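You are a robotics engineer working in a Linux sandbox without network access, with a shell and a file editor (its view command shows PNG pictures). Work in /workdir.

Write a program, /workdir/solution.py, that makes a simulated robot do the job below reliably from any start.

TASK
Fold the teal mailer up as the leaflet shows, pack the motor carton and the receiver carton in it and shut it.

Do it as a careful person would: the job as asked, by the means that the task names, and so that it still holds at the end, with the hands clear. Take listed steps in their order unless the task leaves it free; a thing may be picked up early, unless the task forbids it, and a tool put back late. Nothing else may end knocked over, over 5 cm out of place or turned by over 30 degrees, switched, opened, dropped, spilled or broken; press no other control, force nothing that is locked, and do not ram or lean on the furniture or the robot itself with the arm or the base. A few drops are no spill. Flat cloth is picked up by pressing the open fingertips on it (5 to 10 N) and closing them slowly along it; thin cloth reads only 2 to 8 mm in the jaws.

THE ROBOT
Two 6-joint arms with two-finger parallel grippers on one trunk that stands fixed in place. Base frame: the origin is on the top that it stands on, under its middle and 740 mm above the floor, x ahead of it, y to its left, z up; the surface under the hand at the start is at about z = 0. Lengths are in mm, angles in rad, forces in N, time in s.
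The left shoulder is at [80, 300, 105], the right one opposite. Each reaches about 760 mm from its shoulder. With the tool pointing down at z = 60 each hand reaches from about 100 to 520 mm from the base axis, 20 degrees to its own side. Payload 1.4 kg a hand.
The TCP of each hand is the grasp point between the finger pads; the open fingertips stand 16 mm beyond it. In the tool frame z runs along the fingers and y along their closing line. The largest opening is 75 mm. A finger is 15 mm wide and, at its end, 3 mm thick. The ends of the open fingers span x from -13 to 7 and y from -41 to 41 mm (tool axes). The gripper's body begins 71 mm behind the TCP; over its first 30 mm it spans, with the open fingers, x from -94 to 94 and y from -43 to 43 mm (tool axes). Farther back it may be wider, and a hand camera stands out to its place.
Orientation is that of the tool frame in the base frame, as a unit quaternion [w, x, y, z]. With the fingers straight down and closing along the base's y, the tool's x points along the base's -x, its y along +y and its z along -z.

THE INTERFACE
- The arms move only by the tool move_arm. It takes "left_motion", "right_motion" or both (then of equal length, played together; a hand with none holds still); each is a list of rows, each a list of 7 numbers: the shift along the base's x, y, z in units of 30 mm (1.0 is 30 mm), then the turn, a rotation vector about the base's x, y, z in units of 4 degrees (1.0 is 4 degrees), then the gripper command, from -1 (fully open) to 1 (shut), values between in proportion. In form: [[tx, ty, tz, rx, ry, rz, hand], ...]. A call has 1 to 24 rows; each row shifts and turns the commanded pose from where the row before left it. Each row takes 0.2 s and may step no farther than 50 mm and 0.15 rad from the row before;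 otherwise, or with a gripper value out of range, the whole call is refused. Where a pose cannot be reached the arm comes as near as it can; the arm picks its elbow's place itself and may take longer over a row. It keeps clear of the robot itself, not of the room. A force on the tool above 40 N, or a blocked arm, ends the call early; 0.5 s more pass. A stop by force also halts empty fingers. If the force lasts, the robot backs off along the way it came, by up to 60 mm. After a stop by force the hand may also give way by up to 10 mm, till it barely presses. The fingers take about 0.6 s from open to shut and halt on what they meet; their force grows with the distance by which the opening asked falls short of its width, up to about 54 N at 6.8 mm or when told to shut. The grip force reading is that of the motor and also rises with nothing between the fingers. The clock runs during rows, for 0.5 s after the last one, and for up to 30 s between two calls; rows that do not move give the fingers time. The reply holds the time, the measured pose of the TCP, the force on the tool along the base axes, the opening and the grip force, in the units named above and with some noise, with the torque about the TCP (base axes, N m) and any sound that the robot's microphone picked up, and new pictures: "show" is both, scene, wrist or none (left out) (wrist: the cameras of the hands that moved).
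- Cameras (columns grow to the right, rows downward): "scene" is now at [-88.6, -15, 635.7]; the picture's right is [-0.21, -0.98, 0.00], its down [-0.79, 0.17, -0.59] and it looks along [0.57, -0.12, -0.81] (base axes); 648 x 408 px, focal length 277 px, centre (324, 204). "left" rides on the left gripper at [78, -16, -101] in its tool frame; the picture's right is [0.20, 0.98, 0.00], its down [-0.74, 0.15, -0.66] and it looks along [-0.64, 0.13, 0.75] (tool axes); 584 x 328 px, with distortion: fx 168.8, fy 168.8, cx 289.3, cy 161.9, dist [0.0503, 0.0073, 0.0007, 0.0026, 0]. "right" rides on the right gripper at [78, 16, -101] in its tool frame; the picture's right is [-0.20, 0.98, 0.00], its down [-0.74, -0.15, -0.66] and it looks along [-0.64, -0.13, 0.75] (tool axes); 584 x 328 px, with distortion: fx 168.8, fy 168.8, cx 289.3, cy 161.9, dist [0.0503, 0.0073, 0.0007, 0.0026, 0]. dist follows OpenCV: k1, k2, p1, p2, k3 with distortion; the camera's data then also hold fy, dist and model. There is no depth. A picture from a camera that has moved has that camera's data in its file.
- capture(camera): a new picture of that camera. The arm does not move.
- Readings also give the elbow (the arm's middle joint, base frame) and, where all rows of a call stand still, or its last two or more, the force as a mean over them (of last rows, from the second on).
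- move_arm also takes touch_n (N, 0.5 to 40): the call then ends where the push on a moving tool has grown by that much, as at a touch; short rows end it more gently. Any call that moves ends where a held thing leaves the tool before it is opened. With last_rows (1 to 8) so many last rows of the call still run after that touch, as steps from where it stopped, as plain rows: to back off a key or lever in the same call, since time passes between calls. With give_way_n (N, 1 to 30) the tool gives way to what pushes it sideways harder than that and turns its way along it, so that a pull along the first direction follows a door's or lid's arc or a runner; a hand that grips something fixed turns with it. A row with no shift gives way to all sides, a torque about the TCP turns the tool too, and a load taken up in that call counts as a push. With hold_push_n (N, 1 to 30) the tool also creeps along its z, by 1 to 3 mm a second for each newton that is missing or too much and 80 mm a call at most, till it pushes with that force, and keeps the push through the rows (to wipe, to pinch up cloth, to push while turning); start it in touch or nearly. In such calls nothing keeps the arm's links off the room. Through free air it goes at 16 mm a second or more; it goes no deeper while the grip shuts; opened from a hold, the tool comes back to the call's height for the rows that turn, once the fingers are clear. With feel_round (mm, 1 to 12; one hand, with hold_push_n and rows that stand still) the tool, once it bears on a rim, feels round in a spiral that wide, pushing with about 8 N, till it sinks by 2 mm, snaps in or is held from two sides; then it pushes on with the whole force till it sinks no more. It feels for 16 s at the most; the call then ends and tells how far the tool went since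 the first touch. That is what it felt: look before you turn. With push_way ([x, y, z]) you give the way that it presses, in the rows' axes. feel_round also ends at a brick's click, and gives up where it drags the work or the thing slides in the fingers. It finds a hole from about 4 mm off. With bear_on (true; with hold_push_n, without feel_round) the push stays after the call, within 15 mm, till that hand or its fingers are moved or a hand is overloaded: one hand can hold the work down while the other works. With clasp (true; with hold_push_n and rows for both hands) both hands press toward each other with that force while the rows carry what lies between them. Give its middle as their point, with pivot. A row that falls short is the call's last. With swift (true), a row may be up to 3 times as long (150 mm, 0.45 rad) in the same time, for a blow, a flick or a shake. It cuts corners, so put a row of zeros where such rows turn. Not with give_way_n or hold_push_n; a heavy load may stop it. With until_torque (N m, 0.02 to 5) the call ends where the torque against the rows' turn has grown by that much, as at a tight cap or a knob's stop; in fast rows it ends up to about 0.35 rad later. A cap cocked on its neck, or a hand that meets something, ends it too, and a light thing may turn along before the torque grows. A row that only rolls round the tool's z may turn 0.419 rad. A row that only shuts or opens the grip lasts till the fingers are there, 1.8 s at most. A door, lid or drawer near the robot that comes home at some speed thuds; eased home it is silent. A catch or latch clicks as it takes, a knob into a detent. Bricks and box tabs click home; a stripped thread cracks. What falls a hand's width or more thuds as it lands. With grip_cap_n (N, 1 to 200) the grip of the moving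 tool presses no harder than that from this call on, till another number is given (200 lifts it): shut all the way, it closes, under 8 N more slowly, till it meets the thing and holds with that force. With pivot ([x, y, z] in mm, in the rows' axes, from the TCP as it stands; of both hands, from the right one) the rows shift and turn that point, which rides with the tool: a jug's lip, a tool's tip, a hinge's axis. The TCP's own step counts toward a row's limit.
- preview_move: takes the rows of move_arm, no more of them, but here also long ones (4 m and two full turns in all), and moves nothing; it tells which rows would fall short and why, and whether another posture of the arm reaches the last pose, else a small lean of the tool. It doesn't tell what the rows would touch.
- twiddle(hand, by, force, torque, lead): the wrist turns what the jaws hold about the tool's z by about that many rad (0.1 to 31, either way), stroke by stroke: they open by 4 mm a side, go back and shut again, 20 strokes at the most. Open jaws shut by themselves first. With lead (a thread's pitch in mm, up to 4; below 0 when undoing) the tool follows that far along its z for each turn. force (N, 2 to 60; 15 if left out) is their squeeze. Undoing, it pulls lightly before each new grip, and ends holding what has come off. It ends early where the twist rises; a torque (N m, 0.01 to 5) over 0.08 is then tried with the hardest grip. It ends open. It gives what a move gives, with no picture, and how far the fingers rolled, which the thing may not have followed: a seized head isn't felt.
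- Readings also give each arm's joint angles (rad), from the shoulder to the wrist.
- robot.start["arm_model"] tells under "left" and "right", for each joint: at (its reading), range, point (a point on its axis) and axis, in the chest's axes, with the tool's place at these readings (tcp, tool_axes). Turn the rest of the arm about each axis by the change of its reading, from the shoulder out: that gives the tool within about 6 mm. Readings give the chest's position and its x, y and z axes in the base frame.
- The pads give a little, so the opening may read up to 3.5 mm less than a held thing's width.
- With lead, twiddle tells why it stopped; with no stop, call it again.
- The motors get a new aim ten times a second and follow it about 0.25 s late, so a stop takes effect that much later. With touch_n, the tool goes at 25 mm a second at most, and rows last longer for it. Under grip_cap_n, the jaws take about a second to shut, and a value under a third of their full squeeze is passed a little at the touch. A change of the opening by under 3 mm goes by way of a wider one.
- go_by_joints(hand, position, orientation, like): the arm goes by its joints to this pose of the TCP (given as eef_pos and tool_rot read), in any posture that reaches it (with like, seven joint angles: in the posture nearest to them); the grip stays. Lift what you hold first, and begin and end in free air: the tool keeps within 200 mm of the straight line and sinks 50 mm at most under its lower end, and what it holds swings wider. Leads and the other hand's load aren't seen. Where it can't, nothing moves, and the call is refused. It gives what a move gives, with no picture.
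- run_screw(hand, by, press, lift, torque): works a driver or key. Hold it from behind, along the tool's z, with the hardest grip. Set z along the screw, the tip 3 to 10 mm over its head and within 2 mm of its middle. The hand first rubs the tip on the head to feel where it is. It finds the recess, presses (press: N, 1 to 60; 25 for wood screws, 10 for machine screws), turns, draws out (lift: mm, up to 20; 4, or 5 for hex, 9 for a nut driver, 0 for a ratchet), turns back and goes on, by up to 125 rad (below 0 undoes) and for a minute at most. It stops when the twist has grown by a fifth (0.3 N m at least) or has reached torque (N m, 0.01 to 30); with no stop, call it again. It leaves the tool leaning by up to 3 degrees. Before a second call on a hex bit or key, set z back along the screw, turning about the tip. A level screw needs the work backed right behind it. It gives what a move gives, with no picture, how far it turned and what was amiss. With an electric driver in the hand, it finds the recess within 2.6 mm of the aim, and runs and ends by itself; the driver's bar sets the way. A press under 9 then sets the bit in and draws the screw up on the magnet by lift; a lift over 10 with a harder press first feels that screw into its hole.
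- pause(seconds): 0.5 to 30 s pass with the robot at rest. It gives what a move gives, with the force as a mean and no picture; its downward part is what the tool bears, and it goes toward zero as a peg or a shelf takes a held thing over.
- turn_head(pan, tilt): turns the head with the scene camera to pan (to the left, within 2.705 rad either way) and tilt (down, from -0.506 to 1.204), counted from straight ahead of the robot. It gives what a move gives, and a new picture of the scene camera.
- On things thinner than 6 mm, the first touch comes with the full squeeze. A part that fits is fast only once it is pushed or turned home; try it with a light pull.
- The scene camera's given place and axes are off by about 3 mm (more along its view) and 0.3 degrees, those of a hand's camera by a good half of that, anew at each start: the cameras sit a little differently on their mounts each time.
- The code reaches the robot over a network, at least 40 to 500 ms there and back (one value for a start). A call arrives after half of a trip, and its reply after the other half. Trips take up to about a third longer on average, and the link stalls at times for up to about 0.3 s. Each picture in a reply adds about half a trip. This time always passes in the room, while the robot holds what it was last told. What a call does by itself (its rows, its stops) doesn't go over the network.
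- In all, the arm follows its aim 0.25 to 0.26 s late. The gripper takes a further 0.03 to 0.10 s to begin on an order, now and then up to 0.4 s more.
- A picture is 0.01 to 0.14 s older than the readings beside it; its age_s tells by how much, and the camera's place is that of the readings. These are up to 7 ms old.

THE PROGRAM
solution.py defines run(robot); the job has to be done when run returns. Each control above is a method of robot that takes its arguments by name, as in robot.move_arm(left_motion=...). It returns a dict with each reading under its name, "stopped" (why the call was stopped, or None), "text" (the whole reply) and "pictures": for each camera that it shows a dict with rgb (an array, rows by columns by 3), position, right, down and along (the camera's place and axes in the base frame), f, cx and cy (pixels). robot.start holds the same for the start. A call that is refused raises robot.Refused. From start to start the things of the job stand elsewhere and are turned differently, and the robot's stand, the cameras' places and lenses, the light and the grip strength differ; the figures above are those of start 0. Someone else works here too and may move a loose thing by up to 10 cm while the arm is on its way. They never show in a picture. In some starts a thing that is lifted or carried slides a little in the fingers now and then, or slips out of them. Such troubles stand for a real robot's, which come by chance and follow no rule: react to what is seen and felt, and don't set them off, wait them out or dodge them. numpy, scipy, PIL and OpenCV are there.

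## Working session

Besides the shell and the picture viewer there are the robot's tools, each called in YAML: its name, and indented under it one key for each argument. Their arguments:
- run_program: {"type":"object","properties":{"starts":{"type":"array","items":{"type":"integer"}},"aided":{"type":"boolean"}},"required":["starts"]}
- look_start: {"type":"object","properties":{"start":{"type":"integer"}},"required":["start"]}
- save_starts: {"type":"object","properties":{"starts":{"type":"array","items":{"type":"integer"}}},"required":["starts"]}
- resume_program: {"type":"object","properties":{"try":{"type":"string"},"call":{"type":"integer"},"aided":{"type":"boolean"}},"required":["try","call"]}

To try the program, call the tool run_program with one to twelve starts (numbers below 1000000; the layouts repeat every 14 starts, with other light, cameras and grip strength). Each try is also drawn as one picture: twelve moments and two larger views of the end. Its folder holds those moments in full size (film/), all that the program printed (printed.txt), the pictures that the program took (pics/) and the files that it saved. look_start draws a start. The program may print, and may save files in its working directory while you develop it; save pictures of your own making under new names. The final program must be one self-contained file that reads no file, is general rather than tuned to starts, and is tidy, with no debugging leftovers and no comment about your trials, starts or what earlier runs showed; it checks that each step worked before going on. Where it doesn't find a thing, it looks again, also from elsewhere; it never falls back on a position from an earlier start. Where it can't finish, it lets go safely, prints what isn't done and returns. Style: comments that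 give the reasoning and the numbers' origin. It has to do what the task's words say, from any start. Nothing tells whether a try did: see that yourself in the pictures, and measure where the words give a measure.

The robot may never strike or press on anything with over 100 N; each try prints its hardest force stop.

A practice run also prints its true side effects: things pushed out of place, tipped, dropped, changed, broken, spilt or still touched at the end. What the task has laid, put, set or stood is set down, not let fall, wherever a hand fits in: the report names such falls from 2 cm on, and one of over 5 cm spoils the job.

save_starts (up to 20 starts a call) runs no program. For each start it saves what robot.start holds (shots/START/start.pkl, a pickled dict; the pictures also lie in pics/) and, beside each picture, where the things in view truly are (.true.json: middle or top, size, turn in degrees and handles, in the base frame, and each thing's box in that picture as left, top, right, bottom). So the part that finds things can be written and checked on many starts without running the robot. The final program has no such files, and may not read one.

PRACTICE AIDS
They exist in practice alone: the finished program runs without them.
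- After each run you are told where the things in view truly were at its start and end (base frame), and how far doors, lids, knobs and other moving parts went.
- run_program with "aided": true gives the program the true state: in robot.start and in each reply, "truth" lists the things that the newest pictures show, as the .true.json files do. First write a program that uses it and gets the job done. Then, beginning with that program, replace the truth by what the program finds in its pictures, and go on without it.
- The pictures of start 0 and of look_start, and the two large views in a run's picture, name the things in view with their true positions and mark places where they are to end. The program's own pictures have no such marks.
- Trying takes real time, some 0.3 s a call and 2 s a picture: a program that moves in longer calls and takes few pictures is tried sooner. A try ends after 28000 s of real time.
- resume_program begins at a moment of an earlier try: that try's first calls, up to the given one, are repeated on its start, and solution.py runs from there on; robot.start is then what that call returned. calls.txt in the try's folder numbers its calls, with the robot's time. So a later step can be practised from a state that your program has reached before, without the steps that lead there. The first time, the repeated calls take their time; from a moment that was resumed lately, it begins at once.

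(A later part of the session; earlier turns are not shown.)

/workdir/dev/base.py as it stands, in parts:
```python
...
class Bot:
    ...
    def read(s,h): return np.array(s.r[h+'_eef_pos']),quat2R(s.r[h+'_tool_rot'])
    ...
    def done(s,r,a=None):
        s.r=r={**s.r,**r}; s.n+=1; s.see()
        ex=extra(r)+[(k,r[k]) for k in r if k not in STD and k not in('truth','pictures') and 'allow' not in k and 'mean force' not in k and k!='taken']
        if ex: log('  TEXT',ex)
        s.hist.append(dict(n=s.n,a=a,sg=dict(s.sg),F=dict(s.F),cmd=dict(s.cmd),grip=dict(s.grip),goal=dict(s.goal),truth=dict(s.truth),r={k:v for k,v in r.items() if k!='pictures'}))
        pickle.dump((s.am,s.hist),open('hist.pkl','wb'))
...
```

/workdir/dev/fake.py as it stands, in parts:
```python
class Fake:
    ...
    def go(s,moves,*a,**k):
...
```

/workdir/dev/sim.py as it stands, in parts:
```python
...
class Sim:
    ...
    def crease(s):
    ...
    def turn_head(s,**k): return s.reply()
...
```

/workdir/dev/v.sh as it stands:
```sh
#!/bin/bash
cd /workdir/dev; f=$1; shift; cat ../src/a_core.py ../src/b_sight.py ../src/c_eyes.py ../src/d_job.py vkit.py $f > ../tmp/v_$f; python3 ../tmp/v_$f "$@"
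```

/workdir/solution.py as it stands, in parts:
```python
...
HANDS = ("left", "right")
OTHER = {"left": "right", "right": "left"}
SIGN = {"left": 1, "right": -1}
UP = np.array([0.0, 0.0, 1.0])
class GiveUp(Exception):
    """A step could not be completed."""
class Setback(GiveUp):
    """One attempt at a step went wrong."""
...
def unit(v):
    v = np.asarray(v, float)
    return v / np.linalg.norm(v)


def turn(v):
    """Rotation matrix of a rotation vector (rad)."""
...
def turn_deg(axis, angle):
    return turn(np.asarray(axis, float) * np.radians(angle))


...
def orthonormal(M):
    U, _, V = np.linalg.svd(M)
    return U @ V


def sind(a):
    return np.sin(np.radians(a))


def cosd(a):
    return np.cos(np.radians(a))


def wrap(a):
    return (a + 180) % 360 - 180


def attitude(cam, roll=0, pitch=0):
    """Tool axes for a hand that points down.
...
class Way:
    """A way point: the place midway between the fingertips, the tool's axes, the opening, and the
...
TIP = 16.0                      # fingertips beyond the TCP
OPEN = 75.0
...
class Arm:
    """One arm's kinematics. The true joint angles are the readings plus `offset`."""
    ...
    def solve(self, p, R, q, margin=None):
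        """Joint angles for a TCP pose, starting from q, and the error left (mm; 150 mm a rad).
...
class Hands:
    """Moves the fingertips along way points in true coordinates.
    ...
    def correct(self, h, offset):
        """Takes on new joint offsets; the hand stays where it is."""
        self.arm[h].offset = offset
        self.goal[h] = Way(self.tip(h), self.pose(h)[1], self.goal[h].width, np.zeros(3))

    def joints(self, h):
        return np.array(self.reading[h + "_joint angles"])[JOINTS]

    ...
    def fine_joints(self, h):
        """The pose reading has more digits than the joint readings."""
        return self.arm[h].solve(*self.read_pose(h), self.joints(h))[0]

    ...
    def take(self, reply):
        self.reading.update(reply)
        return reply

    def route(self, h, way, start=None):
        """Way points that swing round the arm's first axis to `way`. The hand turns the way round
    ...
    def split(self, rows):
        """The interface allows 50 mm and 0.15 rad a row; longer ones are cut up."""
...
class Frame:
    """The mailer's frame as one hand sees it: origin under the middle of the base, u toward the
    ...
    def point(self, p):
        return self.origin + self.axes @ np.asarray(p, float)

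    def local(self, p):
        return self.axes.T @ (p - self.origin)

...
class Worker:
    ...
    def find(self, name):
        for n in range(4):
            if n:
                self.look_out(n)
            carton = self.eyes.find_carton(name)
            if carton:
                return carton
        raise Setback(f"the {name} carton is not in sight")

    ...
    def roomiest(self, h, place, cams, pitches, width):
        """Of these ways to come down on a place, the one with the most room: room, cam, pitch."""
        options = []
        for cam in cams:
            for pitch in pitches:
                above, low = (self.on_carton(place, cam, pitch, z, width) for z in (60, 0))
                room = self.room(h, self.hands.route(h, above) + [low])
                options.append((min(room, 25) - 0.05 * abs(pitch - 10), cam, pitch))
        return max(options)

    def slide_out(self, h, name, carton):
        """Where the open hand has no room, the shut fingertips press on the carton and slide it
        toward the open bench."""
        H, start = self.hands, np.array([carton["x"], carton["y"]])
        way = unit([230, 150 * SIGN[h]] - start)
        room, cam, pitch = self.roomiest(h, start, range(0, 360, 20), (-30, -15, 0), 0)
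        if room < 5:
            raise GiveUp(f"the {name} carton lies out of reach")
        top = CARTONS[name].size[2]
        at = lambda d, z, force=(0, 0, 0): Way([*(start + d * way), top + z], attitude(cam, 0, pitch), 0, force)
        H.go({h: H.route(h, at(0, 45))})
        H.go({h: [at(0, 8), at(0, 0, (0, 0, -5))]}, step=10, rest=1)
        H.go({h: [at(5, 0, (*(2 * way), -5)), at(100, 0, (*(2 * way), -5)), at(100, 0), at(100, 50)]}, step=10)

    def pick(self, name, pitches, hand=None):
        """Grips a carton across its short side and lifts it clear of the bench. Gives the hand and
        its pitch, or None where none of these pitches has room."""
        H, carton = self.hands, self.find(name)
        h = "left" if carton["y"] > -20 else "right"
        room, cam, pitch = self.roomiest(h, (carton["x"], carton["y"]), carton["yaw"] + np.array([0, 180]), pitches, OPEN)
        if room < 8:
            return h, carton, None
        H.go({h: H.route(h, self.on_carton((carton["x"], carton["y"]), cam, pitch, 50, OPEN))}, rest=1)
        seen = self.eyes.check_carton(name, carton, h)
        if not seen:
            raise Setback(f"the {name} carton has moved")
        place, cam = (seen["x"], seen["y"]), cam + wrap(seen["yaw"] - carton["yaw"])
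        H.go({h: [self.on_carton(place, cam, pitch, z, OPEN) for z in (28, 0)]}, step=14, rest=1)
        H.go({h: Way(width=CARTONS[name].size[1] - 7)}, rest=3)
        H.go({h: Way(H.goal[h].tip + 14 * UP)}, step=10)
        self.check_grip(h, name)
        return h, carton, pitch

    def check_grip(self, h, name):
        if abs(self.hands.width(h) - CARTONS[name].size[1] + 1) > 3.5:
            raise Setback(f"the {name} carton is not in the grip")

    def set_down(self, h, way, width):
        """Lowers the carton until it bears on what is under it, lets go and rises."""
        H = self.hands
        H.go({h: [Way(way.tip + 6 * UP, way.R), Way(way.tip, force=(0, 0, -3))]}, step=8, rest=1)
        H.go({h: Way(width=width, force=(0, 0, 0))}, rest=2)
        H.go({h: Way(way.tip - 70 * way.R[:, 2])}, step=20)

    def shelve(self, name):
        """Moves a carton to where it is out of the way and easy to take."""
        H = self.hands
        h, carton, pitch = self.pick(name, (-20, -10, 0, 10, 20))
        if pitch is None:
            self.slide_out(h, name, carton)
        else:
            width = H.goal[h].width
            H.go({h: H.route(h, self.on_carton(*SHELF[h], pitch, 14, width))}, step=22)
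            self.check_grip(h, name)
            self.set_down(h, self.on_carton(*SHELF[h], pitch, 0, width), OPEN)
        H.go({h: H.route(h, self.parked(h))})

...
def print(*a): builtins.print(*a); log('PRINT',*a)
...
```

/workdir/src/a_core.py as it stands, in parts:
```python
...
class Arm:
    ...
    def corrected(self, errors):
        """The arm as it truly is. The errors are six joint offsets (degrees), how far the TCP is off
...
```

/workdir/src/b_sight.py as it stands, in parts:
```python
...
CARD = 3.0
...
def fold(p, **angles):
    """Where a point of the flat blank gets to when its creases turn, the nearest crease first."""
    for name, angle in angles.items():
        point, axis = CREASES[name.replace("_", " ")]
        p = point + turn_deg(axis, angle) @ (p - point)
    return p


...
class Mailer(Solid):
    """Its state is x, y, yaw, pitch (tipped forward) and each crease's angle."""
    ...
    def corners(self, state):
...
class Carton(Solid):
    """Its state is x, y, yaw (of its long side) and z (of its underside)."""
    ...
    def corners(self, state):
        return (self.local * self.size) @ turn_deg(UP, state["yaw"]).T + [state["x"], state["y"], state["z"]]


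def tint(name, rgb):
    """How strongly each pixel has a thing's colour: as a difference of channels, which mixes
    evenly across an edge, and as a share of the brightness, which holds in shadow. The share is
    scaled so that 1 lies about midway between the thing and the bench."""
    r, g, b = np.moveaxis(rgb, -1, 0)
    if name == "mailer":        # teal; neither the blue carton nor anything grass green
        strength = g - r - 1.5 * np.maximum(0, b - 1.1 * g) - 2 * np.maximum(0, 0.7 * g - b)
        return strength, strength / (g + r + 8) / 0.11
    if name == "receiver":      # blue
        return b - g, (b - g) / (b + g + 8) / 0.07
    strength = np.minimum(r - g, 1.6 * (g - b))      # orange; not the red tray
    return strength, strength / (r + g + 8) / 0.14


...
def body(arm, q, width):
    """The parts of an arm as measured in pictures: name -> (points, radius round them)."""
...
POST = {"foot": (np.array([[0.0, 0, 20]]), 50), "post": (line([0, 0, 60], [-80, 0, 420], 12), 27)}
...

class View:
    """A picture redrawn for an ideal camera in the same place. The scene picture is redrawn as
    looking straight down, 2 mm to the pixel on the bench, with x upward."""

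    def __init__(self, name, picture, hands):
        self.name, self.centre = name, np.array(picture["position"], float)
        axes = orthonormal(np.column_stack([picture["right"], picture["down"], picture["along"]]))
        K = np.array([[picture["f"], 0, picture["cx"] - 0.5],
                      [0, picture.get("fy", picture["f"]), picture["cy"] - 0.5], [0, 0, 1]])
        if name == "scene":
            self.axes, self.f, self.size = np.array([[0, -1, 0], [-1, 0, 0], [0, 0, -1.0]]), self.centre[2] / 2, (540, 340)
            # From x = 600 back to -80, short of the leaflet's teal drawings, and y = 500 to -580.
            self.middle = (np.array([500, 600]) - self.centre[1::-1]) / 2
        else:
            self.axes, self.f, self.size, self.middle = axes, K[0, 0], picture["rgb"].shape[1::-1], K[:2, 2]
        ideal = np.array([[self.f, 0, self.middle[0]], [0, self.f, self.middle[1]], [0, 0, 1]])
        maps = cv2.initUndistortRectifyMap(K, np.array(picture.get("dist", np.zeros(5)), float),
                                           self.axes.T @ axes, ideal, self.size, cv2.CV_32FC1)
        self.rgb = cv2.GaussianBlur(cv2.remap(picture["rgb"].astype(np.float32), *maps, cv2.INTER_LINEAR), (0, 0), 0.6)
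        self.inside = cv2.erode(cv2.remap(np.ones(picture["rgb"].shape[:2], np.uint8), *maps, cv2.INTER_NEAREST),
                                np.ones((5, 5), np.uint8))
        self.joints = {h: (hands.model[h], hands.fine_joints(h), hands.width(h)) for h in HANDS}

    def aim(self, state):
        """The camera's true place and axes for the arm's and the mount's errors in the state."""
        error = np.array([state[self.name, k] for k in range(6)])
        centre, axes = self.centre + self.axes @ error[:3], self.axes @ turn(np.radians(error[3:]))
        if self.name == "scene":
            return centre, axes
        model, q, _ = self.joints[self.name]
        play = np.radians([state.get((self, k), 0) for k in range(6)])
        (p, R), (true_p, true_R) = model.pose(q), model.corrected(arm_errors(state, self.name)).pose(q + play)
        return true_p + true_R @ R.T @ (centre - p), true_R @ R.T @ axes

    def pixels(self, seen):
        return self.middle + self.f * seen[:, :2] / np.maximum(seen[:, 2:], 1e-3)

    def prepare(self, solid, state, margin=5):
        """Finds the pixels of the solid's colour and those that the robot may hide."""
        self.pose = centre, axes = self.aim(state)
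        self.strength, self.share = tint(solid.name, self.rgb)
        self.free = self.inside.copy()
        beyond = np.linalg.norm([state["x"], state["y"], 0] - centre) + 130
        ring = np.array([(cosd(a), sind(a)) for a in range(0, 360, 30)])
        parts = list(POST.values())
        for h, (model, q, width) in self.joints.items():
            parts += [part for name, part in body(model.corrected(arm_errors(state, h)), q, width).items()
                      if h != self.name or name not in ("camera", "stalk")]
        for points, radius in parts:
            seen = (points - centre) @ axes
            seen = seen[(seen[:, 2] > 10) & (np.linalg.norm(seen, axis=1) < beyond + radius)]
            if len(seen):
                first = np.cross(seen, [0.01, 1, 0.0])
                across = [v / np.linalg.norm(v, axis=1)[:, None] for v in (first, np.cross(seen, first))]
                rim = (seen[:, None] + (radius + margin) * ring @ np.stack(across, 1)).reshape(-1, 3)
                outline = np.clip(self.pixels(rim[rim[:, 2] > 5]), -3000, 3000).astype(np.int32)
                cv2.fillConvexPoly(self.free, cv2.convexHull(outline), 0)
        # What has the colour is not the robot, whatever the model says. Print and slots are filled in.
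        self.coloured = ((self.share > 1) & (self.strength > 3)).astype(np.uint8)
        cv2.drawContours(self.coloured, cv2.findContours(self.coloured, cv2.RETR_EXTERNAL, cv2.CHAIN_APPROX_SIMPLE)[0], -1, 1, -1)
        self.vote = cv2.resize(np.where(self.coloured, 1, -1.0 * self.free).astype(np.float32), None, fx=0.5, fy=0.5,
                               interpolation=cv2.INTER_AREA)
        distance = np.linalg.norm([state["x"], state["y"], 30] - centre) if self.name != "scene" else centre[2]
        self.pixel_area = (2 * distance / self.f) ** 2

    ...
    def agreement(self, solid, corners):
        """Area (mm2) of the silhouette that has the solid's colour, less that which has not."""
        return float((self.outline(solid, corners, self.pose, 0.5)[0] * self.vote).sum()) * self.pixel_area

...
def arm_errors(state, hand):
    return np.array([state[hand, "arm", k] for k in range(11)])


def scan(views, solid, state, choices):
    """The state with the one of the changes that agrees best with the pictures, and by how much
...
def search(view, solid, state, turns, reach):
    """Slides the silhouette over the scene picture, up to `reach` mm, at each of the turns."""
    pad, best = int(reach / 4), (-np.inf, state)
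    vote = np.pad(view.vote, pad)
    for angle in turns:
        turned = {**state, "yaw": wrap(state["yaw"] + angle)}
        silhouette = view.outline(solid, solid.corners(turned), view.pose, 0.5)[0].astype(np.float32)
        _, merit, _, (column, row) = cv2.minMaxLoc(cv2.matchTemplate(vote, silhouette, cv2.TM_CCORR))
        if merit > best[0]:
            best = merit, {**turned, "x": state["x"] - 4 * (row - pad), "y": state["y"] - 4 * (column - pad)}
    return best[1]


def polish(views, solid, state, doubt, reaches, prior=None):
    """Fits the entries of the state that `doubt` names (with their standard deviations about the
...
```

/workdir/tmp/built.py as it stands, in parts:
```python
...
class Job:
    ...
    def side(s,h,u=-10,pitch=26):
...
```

View /workdir/tmp/m.png

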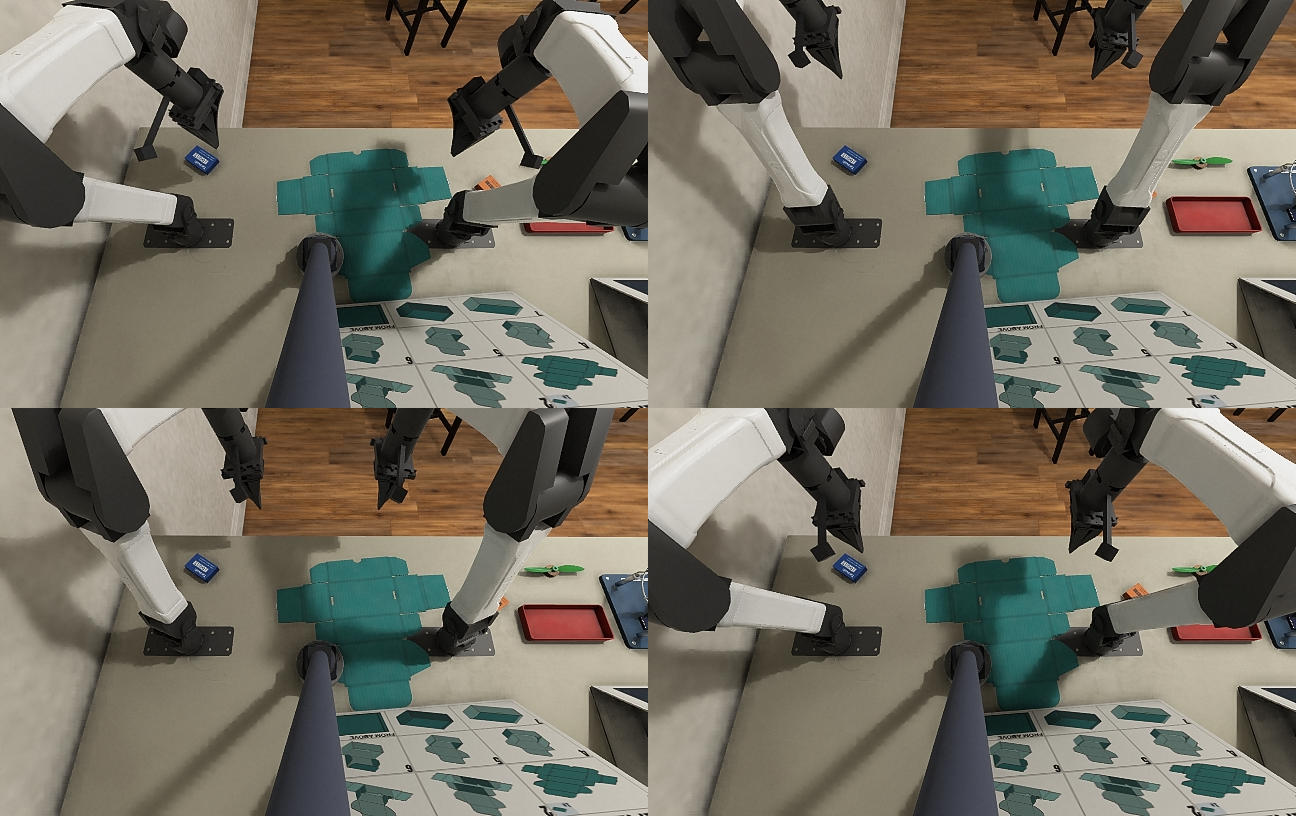

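```bash
cd /workdir; python3 - <<'E'
import re
p='src/b_sight.py'; s=open(p).read()
old=s[s.index('class View:'):s.index('    def pixels(self, seen):')]
new='''class View:
    """A picture redrawn for an ideal camera in the same place. A plan is redrawn as looking
    straight down, 2 mm to the pixel on the bench, with x upward."""

    def __init__(self, name, picture, hands, plan=False):
        self.name, self.centre, self.plan = name, np.array(picture["position"], float), plan or name == "scene"
        self.axes = orthonormal(np.column_stack([picture["right"], picture["down"], picture["along"]]))
        K = np.array([[picture["f"], 0, picture["cx"] - 0.5],
                      [0, picture.get("fy", picture["f"]), picture["cy"] - 0.5], [0, 0, 1]])
        if self.plan:
            self.redraw = self.axes.T @ np.array([[0, -1, 0], [-1, 0, 0], [0, 0, -1.0]])
            # From x = 600 back to -80, short of the leaflet's teal drawings, and y = 500 to -580.
            self.f, self.size, self.middle = self.centre[2] / 2, (540, 340), ([500, 600] - self.centre[1::-1]) / 2
        else:
            self.redraw, self.f, self.size, self.middle = np.eye(3), K[0, 0], picture["rgb"].shape[1::-1], K[:2, 2]
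        ideal = np.array([[self.f, 0, self.middle[0]], [0, self.f, self.middle[1]], [0, 0, 1]])
        maps = cv2.initUndistortRectifyMap(K, np.array(picture.get("dist", np.zeros(5)), float),
                                           self.redraw.T, ideal, self.size, cv2.CV_32FC1)
        self.rgb = cv2.GaussianBlur(cv2.remap(picture["rgb"].astype(np.float32), *maps, cv2.INTER_LINEAR), (0, 0), 0.6)
        rays = np.dstack([*np.meshgrid(*map(np.arange, self.size)) - self.middle[:, None, None], np.full(self.size[::-1], self.f)])
        ahead = (rays @ self.redraw[2] > 0).astype(np.uint8)
        self.inside = cv2.erode(cv2.remap(np.ones(picture["rgb"].shape[:2], np.uint8), *maps, cv2.INTER_NEAREST) & ahead,
                                np.ones((5, 5), np.uint8))
        self.rgb *= ahead[..., None]
        self.joints = {h: (hands.model[h], hands.fine_joints(h), hands.width(h)) for h in HANDS}

    def aim(self, state):
        """The camera's true place and axes for the arm's and the mount's errors in the state."""
        error = np.array([state[self.name, k] for k in range(6)])
        centre, axes = self.centre + self.axes @ error[:3], self.axes @ turn(np.radians(error[3:])) @ self.redraw
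        if self.name == "scene":
            return centre, axes
        model, q, _ = self.joints[self.name]
        play = np.radians([state.get((self, k), 0) for k in range(6)])
        (p, R), (true_p, true_R) = model.pose(q), model.corrected(arm_errors(state, self.name)).pose(q + play)
        return true_p + true_R @ R.T @ (centre - p), true_R @ R.T @ axes

'''
s=s.replace(old,new)
s=s.replace('''        distance = np.linalg.norm([state["x"], state["y"], 30] - centre) if self.name != "scene" else centre[2]
''','''        distance = centre[2] if self.plan else np.linalg.norm([state["x"], state["y"], 30] - centre)
''')
s=s.replace('''Slides the silhouette over the scene picture,''','''Slides the silhouette over a plan,''')
s=s.replace('''    def prepare(self, solid, state, margin=5):
        """Finds the pixels of the solid's colour and those that the robot may hide."""
        self.pose = centre, axes = self.aim(state)
        self.strength, self.share = tint(solid.name, self.rgb)
        self.free = self.inside.copy()
        beyond = np.linalg.norm([state["x"], state["y"], 0] - centre) + 130
''','''    def prepare(self, solid, state, margin=5):
        """Finds the pixels of the solid's colour, and those where the robot or the mailer may hide it."""
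        self.pose = centre, axes = self.aim(state)
        self.strength, self.share = tint(solid.name, self.rgb)
        self.free = self.inside & (solid.name == "mailer" or tint("mailer", self.rgb)[1] < 1)
        beyond = np.inf if self.plan else np.linalg.norm([state["x"], state["y"], 0] - centre) + 130
''')
open(p,'w').write(s)
E
cat > src/c_eyes.py <<'E'


CARTONS = {"motor": Carton("motor", (62, 44, 20)), "receiver": Carton("receiver", (70, 46, 17))}
# How far the cameras' mounts (mm, degrees) and the arms (see Arm.corrected) may be off.
ERRORS = {("scene", k): sd for k, sd in enumerate([3, 3, 7, 0.3, 0.3, 0.3])}
ERRORS.update({(h, k): sd for h in HANDS for k, sd in enumerate([1.7, 1.7, 2, 0.17, 0.17, 0.17])})
ERRORS.update({(h, "arm", k): sd for h in HANDS for k, sd in enumerate([0.6, 0.5, 0.8, 2.5, 2.5, 3, 2, 4, 2, 0.4, 1])})
# The angles that each kind of crease can have, in the order of how much of the blank it turns.
TRAVEL = {"back": (-12, 160), "lid": (-30, 110), "outer": (0, 110), "front": (0, 170), "tuck": (-20, 130),
          "wing": (-20, 170), "top": (0, 100), "inner": (0, 100), "ear": (-20, 170)}


class Eyes:
    """Keeps track of the mailer and finds the cartons."""

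    def __init__(self, hands):
        self.hands, self.mailer = hands, Mailer()
        self.state = dict.fromkeys(["x", "y", "yaw", "pitch", *self.mailer.panels, *ERRORS], 0.0)
        self.locked = set()     # creases that can no longer turn

    def __getitem__(self, name):
        return self.state[name]

    def place(self):
        return np.array([self["x"], self["y"], wrap(self["yaw"])])

    def capture(self, camera, plan=False):
        reply = self.hands.take(self.hands.robot.capture(camera=camera))
        return View(camera, reply["pictures"][camera], self.hands, plan)

    def find_blank(self):
        """Looks for the flat blank all over the bench. Gives the view, or None."""
        view, state = self.capture("scene"), {**self.state, "x": 220, "y": -40}
        view.prepare(self.mailer, state, margin=12)
        state = search(view, self.mailer, state, range(0, 360, 6), 240)
        state, _, fits = polish([view], self.mailer, state, dict(x=50, y=50, yaw=20), (8, 5, 3, 3))
        if fits[0] < 90:
            return None
        self.state = state
        return view

    def calibrate(self, views):
        """Fits all errors to pictures of the flat blank. Tells whether both arms' pictures fit."""
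        for view in views:
            view.prepare(self.mailer, self.state)
        prior = {**self.state, **dict.fromkeys(ERRORS, 0.0)}
        state, _, fits = polish(views, self.mailer, self.state, {"x": 15, "y": 15, "yaw": 1.5, **ERRORS},
                                (30, 20, 14, 10, 6, 4, 3, 3), prior)
        if min(sum(n > 40 for n, view in zip(fits, views) if view.name == h) for h in HANDS) < 6:
            return False
        self.state = state
        for h in HANDS:
            self.hands.correct(h, arm_errors(state, h))
        return True

    def look(self, *hands):
        """Brings the mailer's state up to date from the scene camera and these hands' cameras."""
        self.follow([self.capture(camera) for camera in ("scene", *hands)])

    def follow(self, views):
        """An angle keeps its value unless another one explains clearly more of the pictures."""
        state, mailer = self.state, self.mailer
        creases = [(name, travel) for kind, travel in TRAVEL.items() for name in mailer.panels
                   if name.split()[-1] == kind and name not in self.locked]
        for view in views:
            view.prepare(mailer, state)
        for turns, reach in ((range(-32, 33, 4), 130), (range(-4, 5, 2), 16)):
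            state = search(views[0], mailer, state, turns, reach)
            state = polish(views[:1], mailer, state, dict(x=5, y=5, yaw=3), (4, 3))[0]
            for name, travel in creases:
                changed, gain = scan(views, mailer, state, [{}] + [{name: a} for a in range(*travel, 5)])
                if gain > 200 * len(views):
                    state = changed
        doubt = {"x": 5, "y": 5, "yaw": 3, **{name: 4 for name, _ in creases}}
        state, self.doubt, fits = polish(views, mailer, state, doubt, (6, 4, 3, 3))
        if sum(fits) < 35:
            raise Setback("the mailer is not in sight")
        self.state = state

    def find_carton(self, name, camera):
        """The carton's state from a new picture, or None."""
        carton, view = CARTONS[name], self.capture(camera, plan=True)
        state = {**self.state, "z": 0}
        view.prepare(carton, state)
        # The floor's wood has the motor carton's colour; rows that show much of it are off the bench.
        floor = np.flatnonzero(view.coloured.sum(1) > 90)
        view.coloured[:floor.max(initial=-3) + 3] = 0
        _, _, stats, middles = cv2.connectedComponentsWithStats(view.coloured)
        centre, axes = view.pose
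        best = 0.45 * carton.size[0] * carton.size[1], None
        for area, middle in zip(stats[:, cv2.CC_STAT_AREA], middles):
            if 150 < area < 2000:
                ray = axes @ np.r_[(middle - view.middle) / view.f, 1]
                x, y, _ = centre + ray * (carton.size[2] / 2 - centre[2]) / ray[2]
                found = search(view, carton, {**state, "x": x, "y": y}, range(0, 180, 12), 20)
                found, _, fits = polish([view], carton, found, dict(x=10, y=10, yaw=15), (3, 2, 2))
                merit = view.agreement(carton, carton.corners(found))
                if merit > best[0] and fits[0] >= 18:
                    best = merit, found
        return best[1]

    def check_carton(self, name, state, h):
        """The carton's state as the hand's camera sees it, or None if it is not about there."""
        carton, view = CARTONS[name], self.capture(h)
        view.prepare(carton, state)
        found, _, fits = polish([view], carton, state, dict(x=8, y=8, yaw=8), (14, 8, 4, 3))
        return found if fits[0] >= 16 and view.agreement(carton, carton.corners(found)) > 500 else None

    def shows_inside(self, name, camera):
        """Whether a good part of the carton is seen through the tray's opening."""
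        view = self.capture(camera, plan=True)
        view.prepare(CARTONS[name], self.state)
        rim = np.array([Frame(self.place(), "left").point((u, v, 61)) for u, v in ((47, 75), (-47, 75), (-47, -75), (47, -75))])
        opening = cv2.fillConvexPoly(0 * view.coloured, view.pixels((rim - view.pose[0]) @ view.pose[1]).astype(np.int32), 1)
        return (opening & view.coloured).sum() > 150
E
cat > src/d_job.py <<'E'


# --------------------------------------------------------------------------- getting about

# Places of the mailer are (x, y, yaw). At HOME the lid points away from the robot.
HOME = (235, -20, 0)
WALL = 430              # y of the room's wall beside the left arm, at its nearest
# Postures, as (tip, (cam, roll, pitch)) in a Frame. Those for the calibration pictures are like
# those of the work and differ enough to tell the joints' offsets apart.
PARKED = ((-20, 235, 110), (150, 20, 10))
SURVEY = [((0, 185, 60), (110, 30, 35)), ((-5, 150, 50), (90, 40, 30)), ((25, 130, 50), (120, 50, 10)),
          ((35, 130, 80), (160, 60, 40)), ((-35, 140, 50), (180, 60, -10)), ((5, 150, 50), (230, 20, 0)),
          ((5, 140, 50), (160, 0, 30)), ((-15, 140, 80), (70, -10, 20)), ((-5, 220, 80), (80, -30, 50)),
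          ((-5, 260, 110), (120, -10, -10))]
LOOKOUTS = [(215, 240), (215, 360), (390, 315), (330, 155)]


class Worker:
    """What all parts of the job share."""

    def __init__(self, robot):
        self.hands = Hands(robot)
        self.eyes = Eyes(self.hands)
        self.calibrated = False
        self.holding = None     # (hand, frame, angle) while a hand holds the front wall

    def until(self, what, done, attempt, tries=3):
        """Makes attempts, each told its number, until `done` says so."""
        for n in range(tries + 1):
            try:
                if done():
                    return
                if n < tries:
                    attempt(n)
            except Setback as trouble:
                print(f"{what}: {trouble}")
                self.withdraw()
                if self.calibrated:
                    self.look_round()
        raise GiveUp(what)

    def withdraw(self):
        """Lets go of whatever is held, a carton after lowering it, and backs both hands out."""
        H, self.holding = self.hands, None
        for h in HANDS:
            moves = []
            if H.width(h) > max(35, H.goal[h].width + 3):
                moves += [lambda: self.lower(h, H.goal[h].tip * [1, 1, 0] + 6 * UP)]
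            moves += [lambda: H.go({h: Way(width=min(OPEN, H.width(h) + 14), force=(0, 0, 0))}, rest=2),
                      lambda: H.go({h: Way(H.goal[h].tip - 50 * H.goal[h].R[:, 2] + [5, 0, 0])}, step=15),
                      lambda: H.go({h: Way(np.maximum(H.goal[h].tip, [170, -999, 100]))}, step=15),
                      lambda: H.go({h: H.route(h, self.parked(h))}, step=25)]
            for move in moves:
                try:
                    move()
                except Setback as trouble:
                    print(f"withdrawing the {h} hand: {trouble}")

    def lower(self, h, tip):
        """Goes down toward a place until what is held bears on something. Tells whether it got there."""
        H = self.hands
        while H.goal[h].tip[2] > tip[2] + 0.1 and H.tip(h)[2] < H.goal[h].tip[2] + 6:
            H.go({h: Way(np.r_[tip[:2], max(tip[2], H.goal[h].tip[2] - 14)])}, step=7)
        H.go({h: Way(force=(0, 0, -3))}, rest=1)
        return H.tip(h)[2] < tip[2] + 6

    def frame(self, h, spin=0):
        return Frame(self.eyes.place() + [0, 0, spin], h)

    def look(self, expected=(), hands=HANDS):
        """Looks at the mailer. What the pictures cannot tell is taken to be as expected."""
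        self.eyes.state.update(expected)
        self.eyes.look(*hands)

    def look_round(self):
        for n in range(len(LOOKOUTS)):
            try:
                return self.look()
            except Setback:
                self.look_out(n)
        raise GiveUp("finding the mailer")

    def look_out(self, n):
        """Takes the arms to one of several postures that hide and show different parts of the bench."""
        H, (x, y) = self.hands, LOOKOUTS[n % len(LOOKOUTS)]
        H.go({h: H.route(h, Frame((0, -25, 0), h).way((x, y, 125), (180, 10, 0), 0)) for h in HANDS}, rest=1)

    def parked(self, h):
        return Frame(HOME, h).way(*PARKED, 0)

    def park(self, *hands):
        self.hands.go({h: self.parked(h) for h in hands or HANDS}, rest=1)

    def room(self, h, ways):
        """The least gap (mm) that the arm leaves to the post, its own column and the room's wall on
        these way points. A degree short of a joint's limit counts as 4 mm."""
        arm, q = self.hands.arm[h], self.hands.joints(h)
        post, least = np.vstack([points for points, _ in POST.values()]), np.inf
        for way in ways:
            q, miss = arm.solve(way.tip - TIP * way.R[:, 2], way.R, q)
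            parts = body(arm, q, way.width)
            gaps = [4 * np.degrees(min((q - arm.limits[:, 0]).min(), (arm.limits[:, 1] - q).min())) - 10 * miss]
            for name, (points, radius) in parts.items():
                gaps += [WALL - points[:, 1].max() - radius, cdist(points, post).min() - radius - POST["post"][1]]
                if name not in ("column", "upper arm", "elbow", "forearm"):
                    gaps += [cdist(points, parts[own][0]).min() - radius - parts[own][1] for own in ("column", "upper arm")]
            least = min(least, *gaps)
        return least

    def calibrate(self, attempt):
        """The joint readings are off by degrees. Both hands look at the flat blank from several
        postures, and all errors are fitted to those pictures and the scene's together."""
        H, eyes, views = self.hands, self.eyes, []
        if not eyes.find_blank():
            self.look_out(attempt + 2)
            if not eyes.find_blank():
                raise Setback("the mailer is not in sight")
        before = eyes.place()
        middle = (np.clip(before[0], 235, 250), -50, 0)
        for place, pose in SURVEY:
            H.go({h: Frame(middle, h).way(place, pose, 0) for h in HANDS}, rest=1, show="wrist")
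            views += [View(h, H.reading["pictures"][h], H) for h in HANDS]
        self.park()
        views.append(eyes.find_blank())
        if not views[-1] or np.abs(wrap(eyes.place() - before)).max() > 2.5:
            raise Setback("the mailer has moved")
        self.calibrated = eyes.calibrate(views)

    def wake(self):
        H = self.hands
        H.go({h: H.route(h, self.parked(h)) for h in HANDS})
        H.take(H.robot.turn_head(pan=0, tilt=1.2))
        self.until("calibrating the arms", lambda: self.calibrated, self.calibrate)
E
cat > src/e_cartons.py <<'E'


# --------------------------------------------------------------------------- the cartons

# Where each hand keeps a carton out of the way of the folding, with the bearing of its camera.
SHELF = {"left": ((245, 295), 235), "right": ((235, -390), 215)}
# In the tray a carton lies lengthwise from front to back, this far from the middle, which leaves a
# finger's room on either side. The hand leans back so that its wide side clears the upright lid.
BERTH = {"motor": (1, -29), "receiver": (1, 29)}
PACKING_PITCH = 22


class Packer(Worker):
    def find(self, name):
        for n in range(len(LOOKOUTS) + 1):
            if n:
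                self.look_out(n - 1)
            for camera in ("scene", "left" if name == "receiver" else "right") if n else ("scene",):
                carton = self.eyes.find_carton(name, camera)
                if carton:
                    return carton
        raise Setback(f"the {name} carton is not in sight")

    def on_carton(self, place, cam, pitch, height, width):
        """The fingertips 6 mm above a carton's underside. A leaning hand takes it a little to the
        camera's side of its middle, which brings the pads to the middle."""
        return Way([place[0] + 0.4 * pitch * cosd(cam), place[1] + 0.4 * pitch * sind(cam), height + 6],
                   attitude(cam, 0, pitch), width)

    def roomiest(self, h, place, cams, pitches, width):
        """Of these ways to come down on a place, the one with the most room: room, cam, pitch."""
        options = []
        for cam in cams:
            for pitch in pitches:
                above, low = (self.on_carton(place, cam, pitch, z, width) for z in (60, 0))
                room = self.room(h, self.hands.route(h, above) + [low])
                options.append((min(room, 50) - 0.05 * abs(pitch - 10), cam, pitch))
        return max(options)

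    def slide_out(self, h, name, carton):
        """Where the open hand has no room, the shut fingertips press on the carton and slide it
        toward the open bench."""
        H, start = self.hands, np.array([carton["x"], carton["y"]])
        way = unit([240, 170 * SIGN[h]] - start)
        room, cam, pitch = self.roomiest(h, start, range(0, 360, 20), (-40, -25, -10, 0), 0)
        top = CARTONS[name].size[2]
        at = lambda d, z, force=(0, 0, 0): Way([*(start + d * way), top + z], attitude(cam, 0, pitch), 0, force)
        H.go({h: H.route(h, at(0, 45))})
        H.go({h: [at(0, 8), at(0, 0, (0, 0, -5))]}, step=10, rest=1)
        H.go({h: [at(5, 0, (*(2 * way), -5)), at(120, 0, (*(2 * way), -5)), at(120, 0), at(120, 50)]}, step=10)

    def pick(self, h, name, carton, pitches):
        """Grips a carton across its short side and lifts it just off the bench. Gives the hand's
        pitch, or None where none of these pitches has room."""
        H, place = self.hands, (carton["x"], carton["y"])
        room, cam, pitch = self.roomiest(h, place, carton["yaw"] + np.array([0, 180]), pitches, OPEN)
        if room < 20 or np.hypot(*place) < 230 and place[0] < 140:
            return None
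        H.go({h: H.route(h, self.on_carton(place, cam, pitch, 50, OPEN))}, rest=1)
        seen = self.eyes.check_carton(name, carton, h)
        if not seen:
            raise Setback(f"the {name} carton has moved")
        place, cam = (seen["x"], seen["y"]), cam + wrap(seen["yaw"] - carton["yaw"])
        H.go({h: [self.on_carton(place, cam, pitch, z, OPEN) for z in (28, 0)]}, step=14, rest=1)
        if H.tip(h)[2] > 13:
            raise Setback(f"a finger has come down on the {name} carton")
        H.go({h: Way(width=CARTONS[name].size[1] - 7)}, rest=3)
        H.go({h: Way(H.goal[h].tip + 14 * UP)}, step=10)
        self.check_grip(h, name)
        return pitch

    def check_grip(self, h, name):
        if abs(self.hands.width(h) - CARTONS[name].size[1] + 1) > 3.5:
            raise Setback(f"the {name} carton is not in the grip")

    def set_down(self, h, name, way):
        """Lowers the carton until it bears on what is under it, lets go and rises."""
        H = self.hands
        if not self.lower(h, way.tip):
            raise Setback(f"the {name} carton has come down on something")
        H.go({h: Way(width=CARTONS[name].size[1] + 9, force=(0, 0, 0))}, rest=2)
        H.go({h: [Way(way.tip + 25 * UP), Way(way.tip + 85 * UP - 20 * way.R[:, 2])]}, step=20)

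    def shelve(self, h, name, carton):
        """Moves a carton to where it is out of the way and easy to take."""
        H, pitch = self.hands, self.pick(h, name, carton, (-20, -10, 0, 10, 20))
        if pitch is None:
            self.slide_out(h, name, carton)
        else:
            H.go({h: H.route(h, self.on_carton(*SHELF[h], pitch, 14, H.goal[h].width))}, step=22)
            self.check_grip(h, name)
            self.set_down(h, name, self.on_carton(*SHELF[h], pitch, 0, None))
        H.go({h: H.route(h, self.parked(h))})

    def clear_bench(self):
        """The turning blank and the low hands need the bench from y = -300 to 230."""
        for name in CARTONS:
            carton = {}

            def aside():
                carton.update(self.find(name))
                return carton["y"] > 275 and carton["x"] > 180 or carton["y"] < -345

            self.until(f"moving the {name} carton aside", aside, lambda n: self.shelve(self.nearer(carton), name, carton), 5)
        self.hands.go({h: self.hands.route(h, self.parked(h)) for h in HANDS})

    def nearer(self, carton):
        return "left" if carton["y"] > self.eyes["y"] else "right"

    def pack(self, name):
        H, carton = self.hands, self.find(name)
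        h = self.nearer(carton)
        if self.pick(h, name, carton, (PACKING_PITCH,)) is None:
            return self.shelve(h, name, carton)
        f, yaw = self.frame("left"), self.eyes["yaw"]
        at = lambda v, z: self.on_carton(f.point((BERTH[name][0], v, 0)), yaw + 180, PACKING_PITCH, z, H.goal[h].width)
        # The carton travels low and rises only beside the tray, whose walls are 64 mm high.
        H.go({h: H.route(h, at(135 * SIGN[h], 14))}, step=22)
        self.check_grip(h, name)
        self.look(hands=())
        f, yaw = self.frame("left"), self.eyes["yaw"]
        H.go({h: [at(125 * SIGN[h], 76), at(BERTH[name][1], 76)]}, step=22)
        self.check_grip(h, name)
        self.set_down(h, name, at(BERTH[name][1], CARD))
        self.park()
        self.look()

    def pack_all(self):
        for name in CARTONS:
            self.until(f"packing the {name} carton", lambda: self.eyes.shows_inside(name, "scene"), lambda n: self.pack(name), 6)
E
cat > src/f_fold.py <<'E'


# --------------------------------------------------------------------------- folding

# A crease springs back to about 0.6 of the angle that it was bent to, so each is bent far past the
# angle at which it is to stay. The mailer's places keep its base on a bench that ends at x = 300.
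QUARTER = (245, -40, 90)        # the front wall points at the right hand
STATION = {"left": (256, -70, -13), "right": (254, -8, 8)}      # for work on that side
WING_STATION = {"left": (248, -35, 8), "right": (245, -18, -10)}
LID_STATION = (241, -11, 0)


def arc(r, angle, off=0):
    """Distance from the base's middle and height of a point r along the front or back wall, raised
    by the angle, and `off` to its outside."""
    return fold((49 + r, 0, CARD / 2 - off), back=angle)[[0, 2]]


def leaning(cam, toward, angle):
    """Tool axes for a hand whose top leans by the angle toward a bearing."""
    return turn_deg([-sind(toward), cosd(toward), 0], angle) @ attitude(cam)


def side_on(tilt):
    """Tool axes for a hand that comes at the flat lid from the side, with a finger on either face,
    and points toward the hinge by the tilt."""
    z, x = np.array([-sind(tilt), -cosd(tilt), 0]), np.array([-cosd(tilt), sind(tilt), 0])
    return np.column_stack([x, np.cross(z, x), z])


def moved(way, shift):
    return Way(way.tip + shift, way.R, way.width, (0, 0, 0))


class Folder(Packer):
    def is_at(self, place, distance=15, angle=8):
        off = self.eyes.place() - place
        return np.hypot(*off[:2]) < distance and abs(wrap(off[2])) < angle

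    def press(self, h, f, spot, pose, force, height=70):
        """Holds the card down on the bench with the shut fingertips."""
        at = lambda z, force=0: f.way((*spot, z), pose, 0, (0, 0, -force))
        self.hands.go({h: [at(height), at(14)]}, step=25)
        self.hands.go({h: [at(4), at(4, force)]}, step=6, rest=1)

    def release(self, h, height=70):
        self.hands.go({h: [Way(force=(0, 0, 0)), Way(self.hands.goal[h].tip * [1, 1, 0] + height * UP)]}, step=20)

    def stroke(self, goal):
        """Both hands press on the flat blank, 184 mm apart, and turn and shift it toward the goal.
        It follows about four fifths of their turn."""
        H, f, off = self.hands, self.frame("left"), goal - self.eyes.place()
        shift, wanted = np.r_[off[:2], 0] / max(1, abs(wrap(off[2])) / 45), np.clip(wrap(off[2]) / 0.8, -70, 70)

        def spot(h, k):
            bearing = 90 * SIGN[h] + spin * (k - 0.5)
            return f.point((10, 0, 0)) + k * shift + [ahead + 92 * cosd(bearing), 92 * sind(bearing), 0]

        def at(h, k, z, force=0, pull=0):
            way = Frame(spot(h, k), h).way((0, 0, z), (cam[h], 16, 0), 0, (0, 0, -force))
            way.force += pull * unit(spot(h, k + 0.01) - spot(h, k) + [1e-9, 0, 0])
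            return way

        def on_card(h):
            u, v, _ = f.local(spot(h, 0))
            return abs(u) < 98 and abs(v) < 108 or 0 < u < 240 and abs(v) < 60

        # Near the post and the arms' columns the hands press further forward and turn it less.
        options = []
        for spin in (wanted, wanted / 2, 0):
            for ahead in (0, 25, 50, 75):
                rooms = {h: [] for h in HANDS}
                for bearing in (180, 160, 200):
                    cam = dict.fromkeys(HANDS, bearing)
                    for h in HANDS:
                        rooms[h].append((min(45, self.room(h, [at(h, k, 4) for k in (0, 1)])), -abs(bearing - 180), bearing))
                if all(map(on_card, HANDS)):
                    options.append((min(max(rooms[h])[0] for h in HANDS) + 0.2 * abs(spin) - 0.02 * ahead,
                                    spin, ahead, [max(rooms[h])[2] for h in HANDS]))
        _, spin, ahead, bearings = max(options)
        cam = dict(zip(HANDS, bearings))
        H.go({h: at(h, 0, 30) for h in HANDS})
        H.go({h: [at(h, 0, 8), at(h, 0, 4, 7)] for h in HANDS}, step=12, rest=1)
        H.go({h: [at(h, k, 4, 7, 3.5) for k in np.linspace(0, 1, 7)[1:]] for h in HANDS}, step=6, rest=1)
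        H.go({h: [at(h, 1, 4), at(h, 1, 30)] for h in HANDS}, step=15, rest=1)
        self.look({"yaw": self.eyes["yaw"] + 0.8 * spin}, ())

    def flick(self):
        """No finger gets under a panel that lies flat. A fingertip pushes on the front wall's cut
        edge with 14 N, so that it does not slip, and lifts it with the 3 N that the crease takes."""
        H, f, edge = self.hands, self.frame("right", -90), 109.5
        at = lambda v, z, force=(0, 0, 0): f.way((-20, v + 1, z), (180, 0, 0), 0, force)

        def lifted(a):
            lift = 3.1 * min(1, a / 18)
            return at(*arc(60.5, a, 1.5), (0, -14 * cosd(a) - lift * sind(a), -14 * sind(a) + lift * cosd(a)))

        H.go({"right": [at(edge + 14, 60), at(edge + 12, 8)]}, step=25)
        H.go({"right": [at(edge + 10, 0, (0, 0, -4)), at(edge, 0, (0, -2, -4)), at(edge, 0, (0, -14, -4))]}, step=4, rest=1)
        H.go({"right": [lifted(a) for a in np.linspace(0, 34, 7)]}, step=3)
        H.go({"right": [lifted(20), at(*arc(60.5, 17, 1.5), (0, -3, 0)), at(edge + 15, 25)]}, step=10)
        H.go({"right": f.way((-22, 135, 30), (180, 55, 0), 0)}, step=20, rest=1)
        self.look(hands=["right"])

    def front_wall(self, attempt):
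        """The left hand holds the base down; the right one gets under the wall and lays it over."""
        H = self.hands
        self.until("turning the blank", lambda: self.is_at(QUARTER), lambda n: self.stroke(QUARTER), 8)
        self.park()
        self.look()
        self.press("left", self.frame("left", -90), (0, 20), (180, 25, 0), 27)
        self.until("lifting the front wall's edge", lambda: self.eyes["front"] > 6, lambda n: self.flick())
        f = self.frame("right", -90)

        def at(a, off=3, force=0):
            v, z = arc(48, a, off)
            return f.way((-22, v, max(z, 3.5)), (180, np.interp(a, [30, 100, 160], [55, 45, 25]), 0), 0,
                         force * np.array([0, -sind(a), cosd(a)]))

        low = lambda v, z, force: f.way((-22, v, z), (180, 55, 0), 0, force)
        H.go({"right": [low(125, 25, (0, 0, 0)), low(120, 3.5, (0, 0, -1))]}, step=12, rest=1)
        H.go({"right": low(97, 3.5, (0, -3, -1))}, step=5, rest=1)
        H.go({"right": [at(a, force=3) for a in np.linspace(10, 120, 15)]}, step=10, rest=1)
        H.go({"right": [at(a, force=3) for a in np.linspace(125, 165, 8)]}, step=5, rest=2)
        H.go({"right": [at(a) for a in np.linspace(165, 60, 8)] + [moved(at(60, 20), 50 * UP)]}, step=20)
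        self.release("left")
        self.park()
        self.look({"front": 90})

    def swing(self, attempt):
        """Takes the blank by its upright front wall and turns it to HOME."""
        H, start, (u, z) = self.hands, self.eyes.place(), arc(35, self.eyes["front"])
        at = lambda place, up, width: Frame(place, "right").way((-u if width else -49, 25, z + up), (90, 0, 10), width)
        off = np.r_[(HOME - start)[:2], wrap(HOME[2] - start[2])]
        H.go({"right": [at(start, 60, 40), at(start, 0, 40)]}, step=20)
        H.go({"right": at(start, 0, 0)}, step=3, rest=3)
        H.go({"right": [at(start + k * off, 0, 0) for k in np.linspace(0, 1, 8)]}, step=15, rest=1)
        H.go({"right": Way(width=40)}, rest=3)
        H.go({"right": at(HOME, 60, 40)})
        self.park()
        self.look(zip(("x", "y", "yaw"), HOME))

    def back_wall(self, attempt):
        """The lid overhangs the bench, so the right hand gets under it and lifts it with the back
        wall. The left hand holds the base, and moves out to the side wall before the lid gets to it."""
        H = self.hands
        self.until("turning the blank round", lambda: self.is_at(HOME, 20), self.swing)
        f, g = self.frame("right"), self.frame("left")

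        def under_lid(a):
            u, z = arc(173, a, np.interp(a, [0, 60, 90, 130], [30, 20, 8, 3]))
            pose = (180, np.interp(a, [0, 20, 90, 150], [64, 68, 55, 30]), np.interp(a, [80, 120], [0, -10]))
            return f.way((u, np.interp(a, [60, 90], [35, 42]), z), pose, 0)

        def on_wall(a, force=0, off=3):
            u, z = arc(46, a, off)
            return f.way((u, 35, z), (180, 35, -5), 0, force * np.array([-sind(a), 0, cosd(a)]))

        self.press("left", g, (-8, 55), (90, 0, 33), 18, 90)
        H.go({"right": [f.way((222, 130, 60), (180, 64, 5), 0), f.way((222, 105, -25), (180, 64, 0), 0),
                        f.way((222, 35, -38), (180, 64, 0), 0)]}, step=25)
        H.go({"right": [under_lid(a) for a in np.linspace(0, 76, 10)]}, step=25, rest=1)
        H.go({"right": [under_lid(a) for a in np.linspace(76, 32, 6)]}, step=25)
        self.release("left", 40)
        H.go({"left": g.way((0, 137, 50), (180, 28, 0), 0)})
        self.press("left", g, (0, 137), (180, 28, 0), 20, 40)
        H.go({"right": [under_lid(a) for a in np.linspace(32, 130, 13)]}, step=25, rest=1)
        # The last of the way is pressed on the wall itself, or the lid's crease would give instead.
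        H.go({"right": [on_wall(130, 2, 6), on_wall(140, 4)]}, step=15, rest=1)
        H.go({"right": [on_wall(150, 6), on_wall(162, 12)]}, step=6, rest=1)
        H.go({"right": [on_wall(a) for a in np.linspace(150, 85, 6)]
              + [on_wall(85, 0, 15), moved(on_wall(85, 0, 15), f.axes @ [20, 130, 20])]}, step=20)
        self.release("left")
        self.park()
        self.look({"back": 83})

    def on_front(self, f, a, width, up=0, force=0):
        """A hand that comes from its side and has the front wall, at the angle a, between its fingers."""
        return f.way(fold((-84, 48, CARD / 2), front=a) + [-0.2 * up, 0, up], (90, a - 90, 17), width, (0, 0, -force))

    def hold_front(self, h, place, upright=90):
        """Takes the mailer by its front wall, moves it to a place and holds it down there."""
        if self.holding and self.holding[0] == h:
            return
        self.let_go()
        H, f, a = self.hands, self.frame(h), self.eyes["front"]
        H.go({h: [self.on_front(f, min(a, upright), 36, up) for up in (60, 0)]}, step=25)
        H.go({h: self.on_front(f, a, 0)}, rest=2)
        if not 0.8 < H.width(h) < 8:
            raise Setback("the front wall is not in the grip")
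        f = Frame(place, h)
        H.go({h: [self.on_front(f, upright, 0), self.on_front(f, upright, 0, force=10)]}, step=15, rest=1)
        self.holding = h, f, upright
        self.look({**dict(zip(("x", "y", "yaw"), place)), "front": upright})

    def let_go(self, look=True):
        if self.holding:
            (h, f, a), self.holding = self.holding, None
            self.hands.go({h: [Way(force=(0, 0, 0)), Way(width=36), Way(width=36), self.on_front(f, a, 36, 60)]}, step=25)
            self.park(h)
            if look:
                self.look()

    def back_ear(self, h):
        """Two sweeps of the fingertip: one from behind the wall, and one from the side that takes
        the ear nearly flat onto the wall."""
        self.hold_front(OTHER[h], STATION[h])
        H, f, back = self.hands, self.frame(h), min(self.eyes["back"], 83)

        def at(a, R, force=0):
            # The push on the ear also turns the wall: forward at first, then backward.
            angles = dict(back_ear=a, back=back + force * np.interp(a, [0, 90, 150], [3, 0, -8]))
            return f.way(fold((71, 113.7, -4), **angles), R, 0, spin(**angles) @ [0, 0, force])

        R = leaning(195, 104, 56)
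        H.go({h: [moved(at(-35, R), f.axes @ [0, 50, 40]), at(-35, R)]}, step=25)
        H.go({h: [at(a, R, 1.7 * (a > 0)) for a in np.linspace(-20, 112, 9)]
              + [at(50, R), moved(at(40, R), f.axes @ [0, 60, 30])]}, step=14)
        R = leaning(80, 116, 48)
        H.go({h: [moved(at(28, R), f.axes @ shift) for shift in ([-20, 75, 35], [-12, 28, 8])]}, step=25)
        H.go({h: [at(a, R, 1.7 * (a > 45)) for a in np.linspace(28, 172, 13)]}, step=12, rest=1)
        H.go({h: [at(a, R) for a in np.linspace(157, 80, 5)] + [moved(at(80, R), f.axes @ [-10, 45, 15])]}, step=20, rest=1)
        self.look({f"{h} back ear": 90})

    def front_ear(self, h):
        self.hold_front(OTHER[h], STATION[h])
        H, f = self.hands, self.frame(h)

        def at(a, force=0):
            angles = dict(front_ear=a, front=self.eyes["front"])
            return f.way(fold((-82, 112.7, -4), **angles), leaning(92, 84, 46), 0, spin(**angles) @ [0, 0, force])

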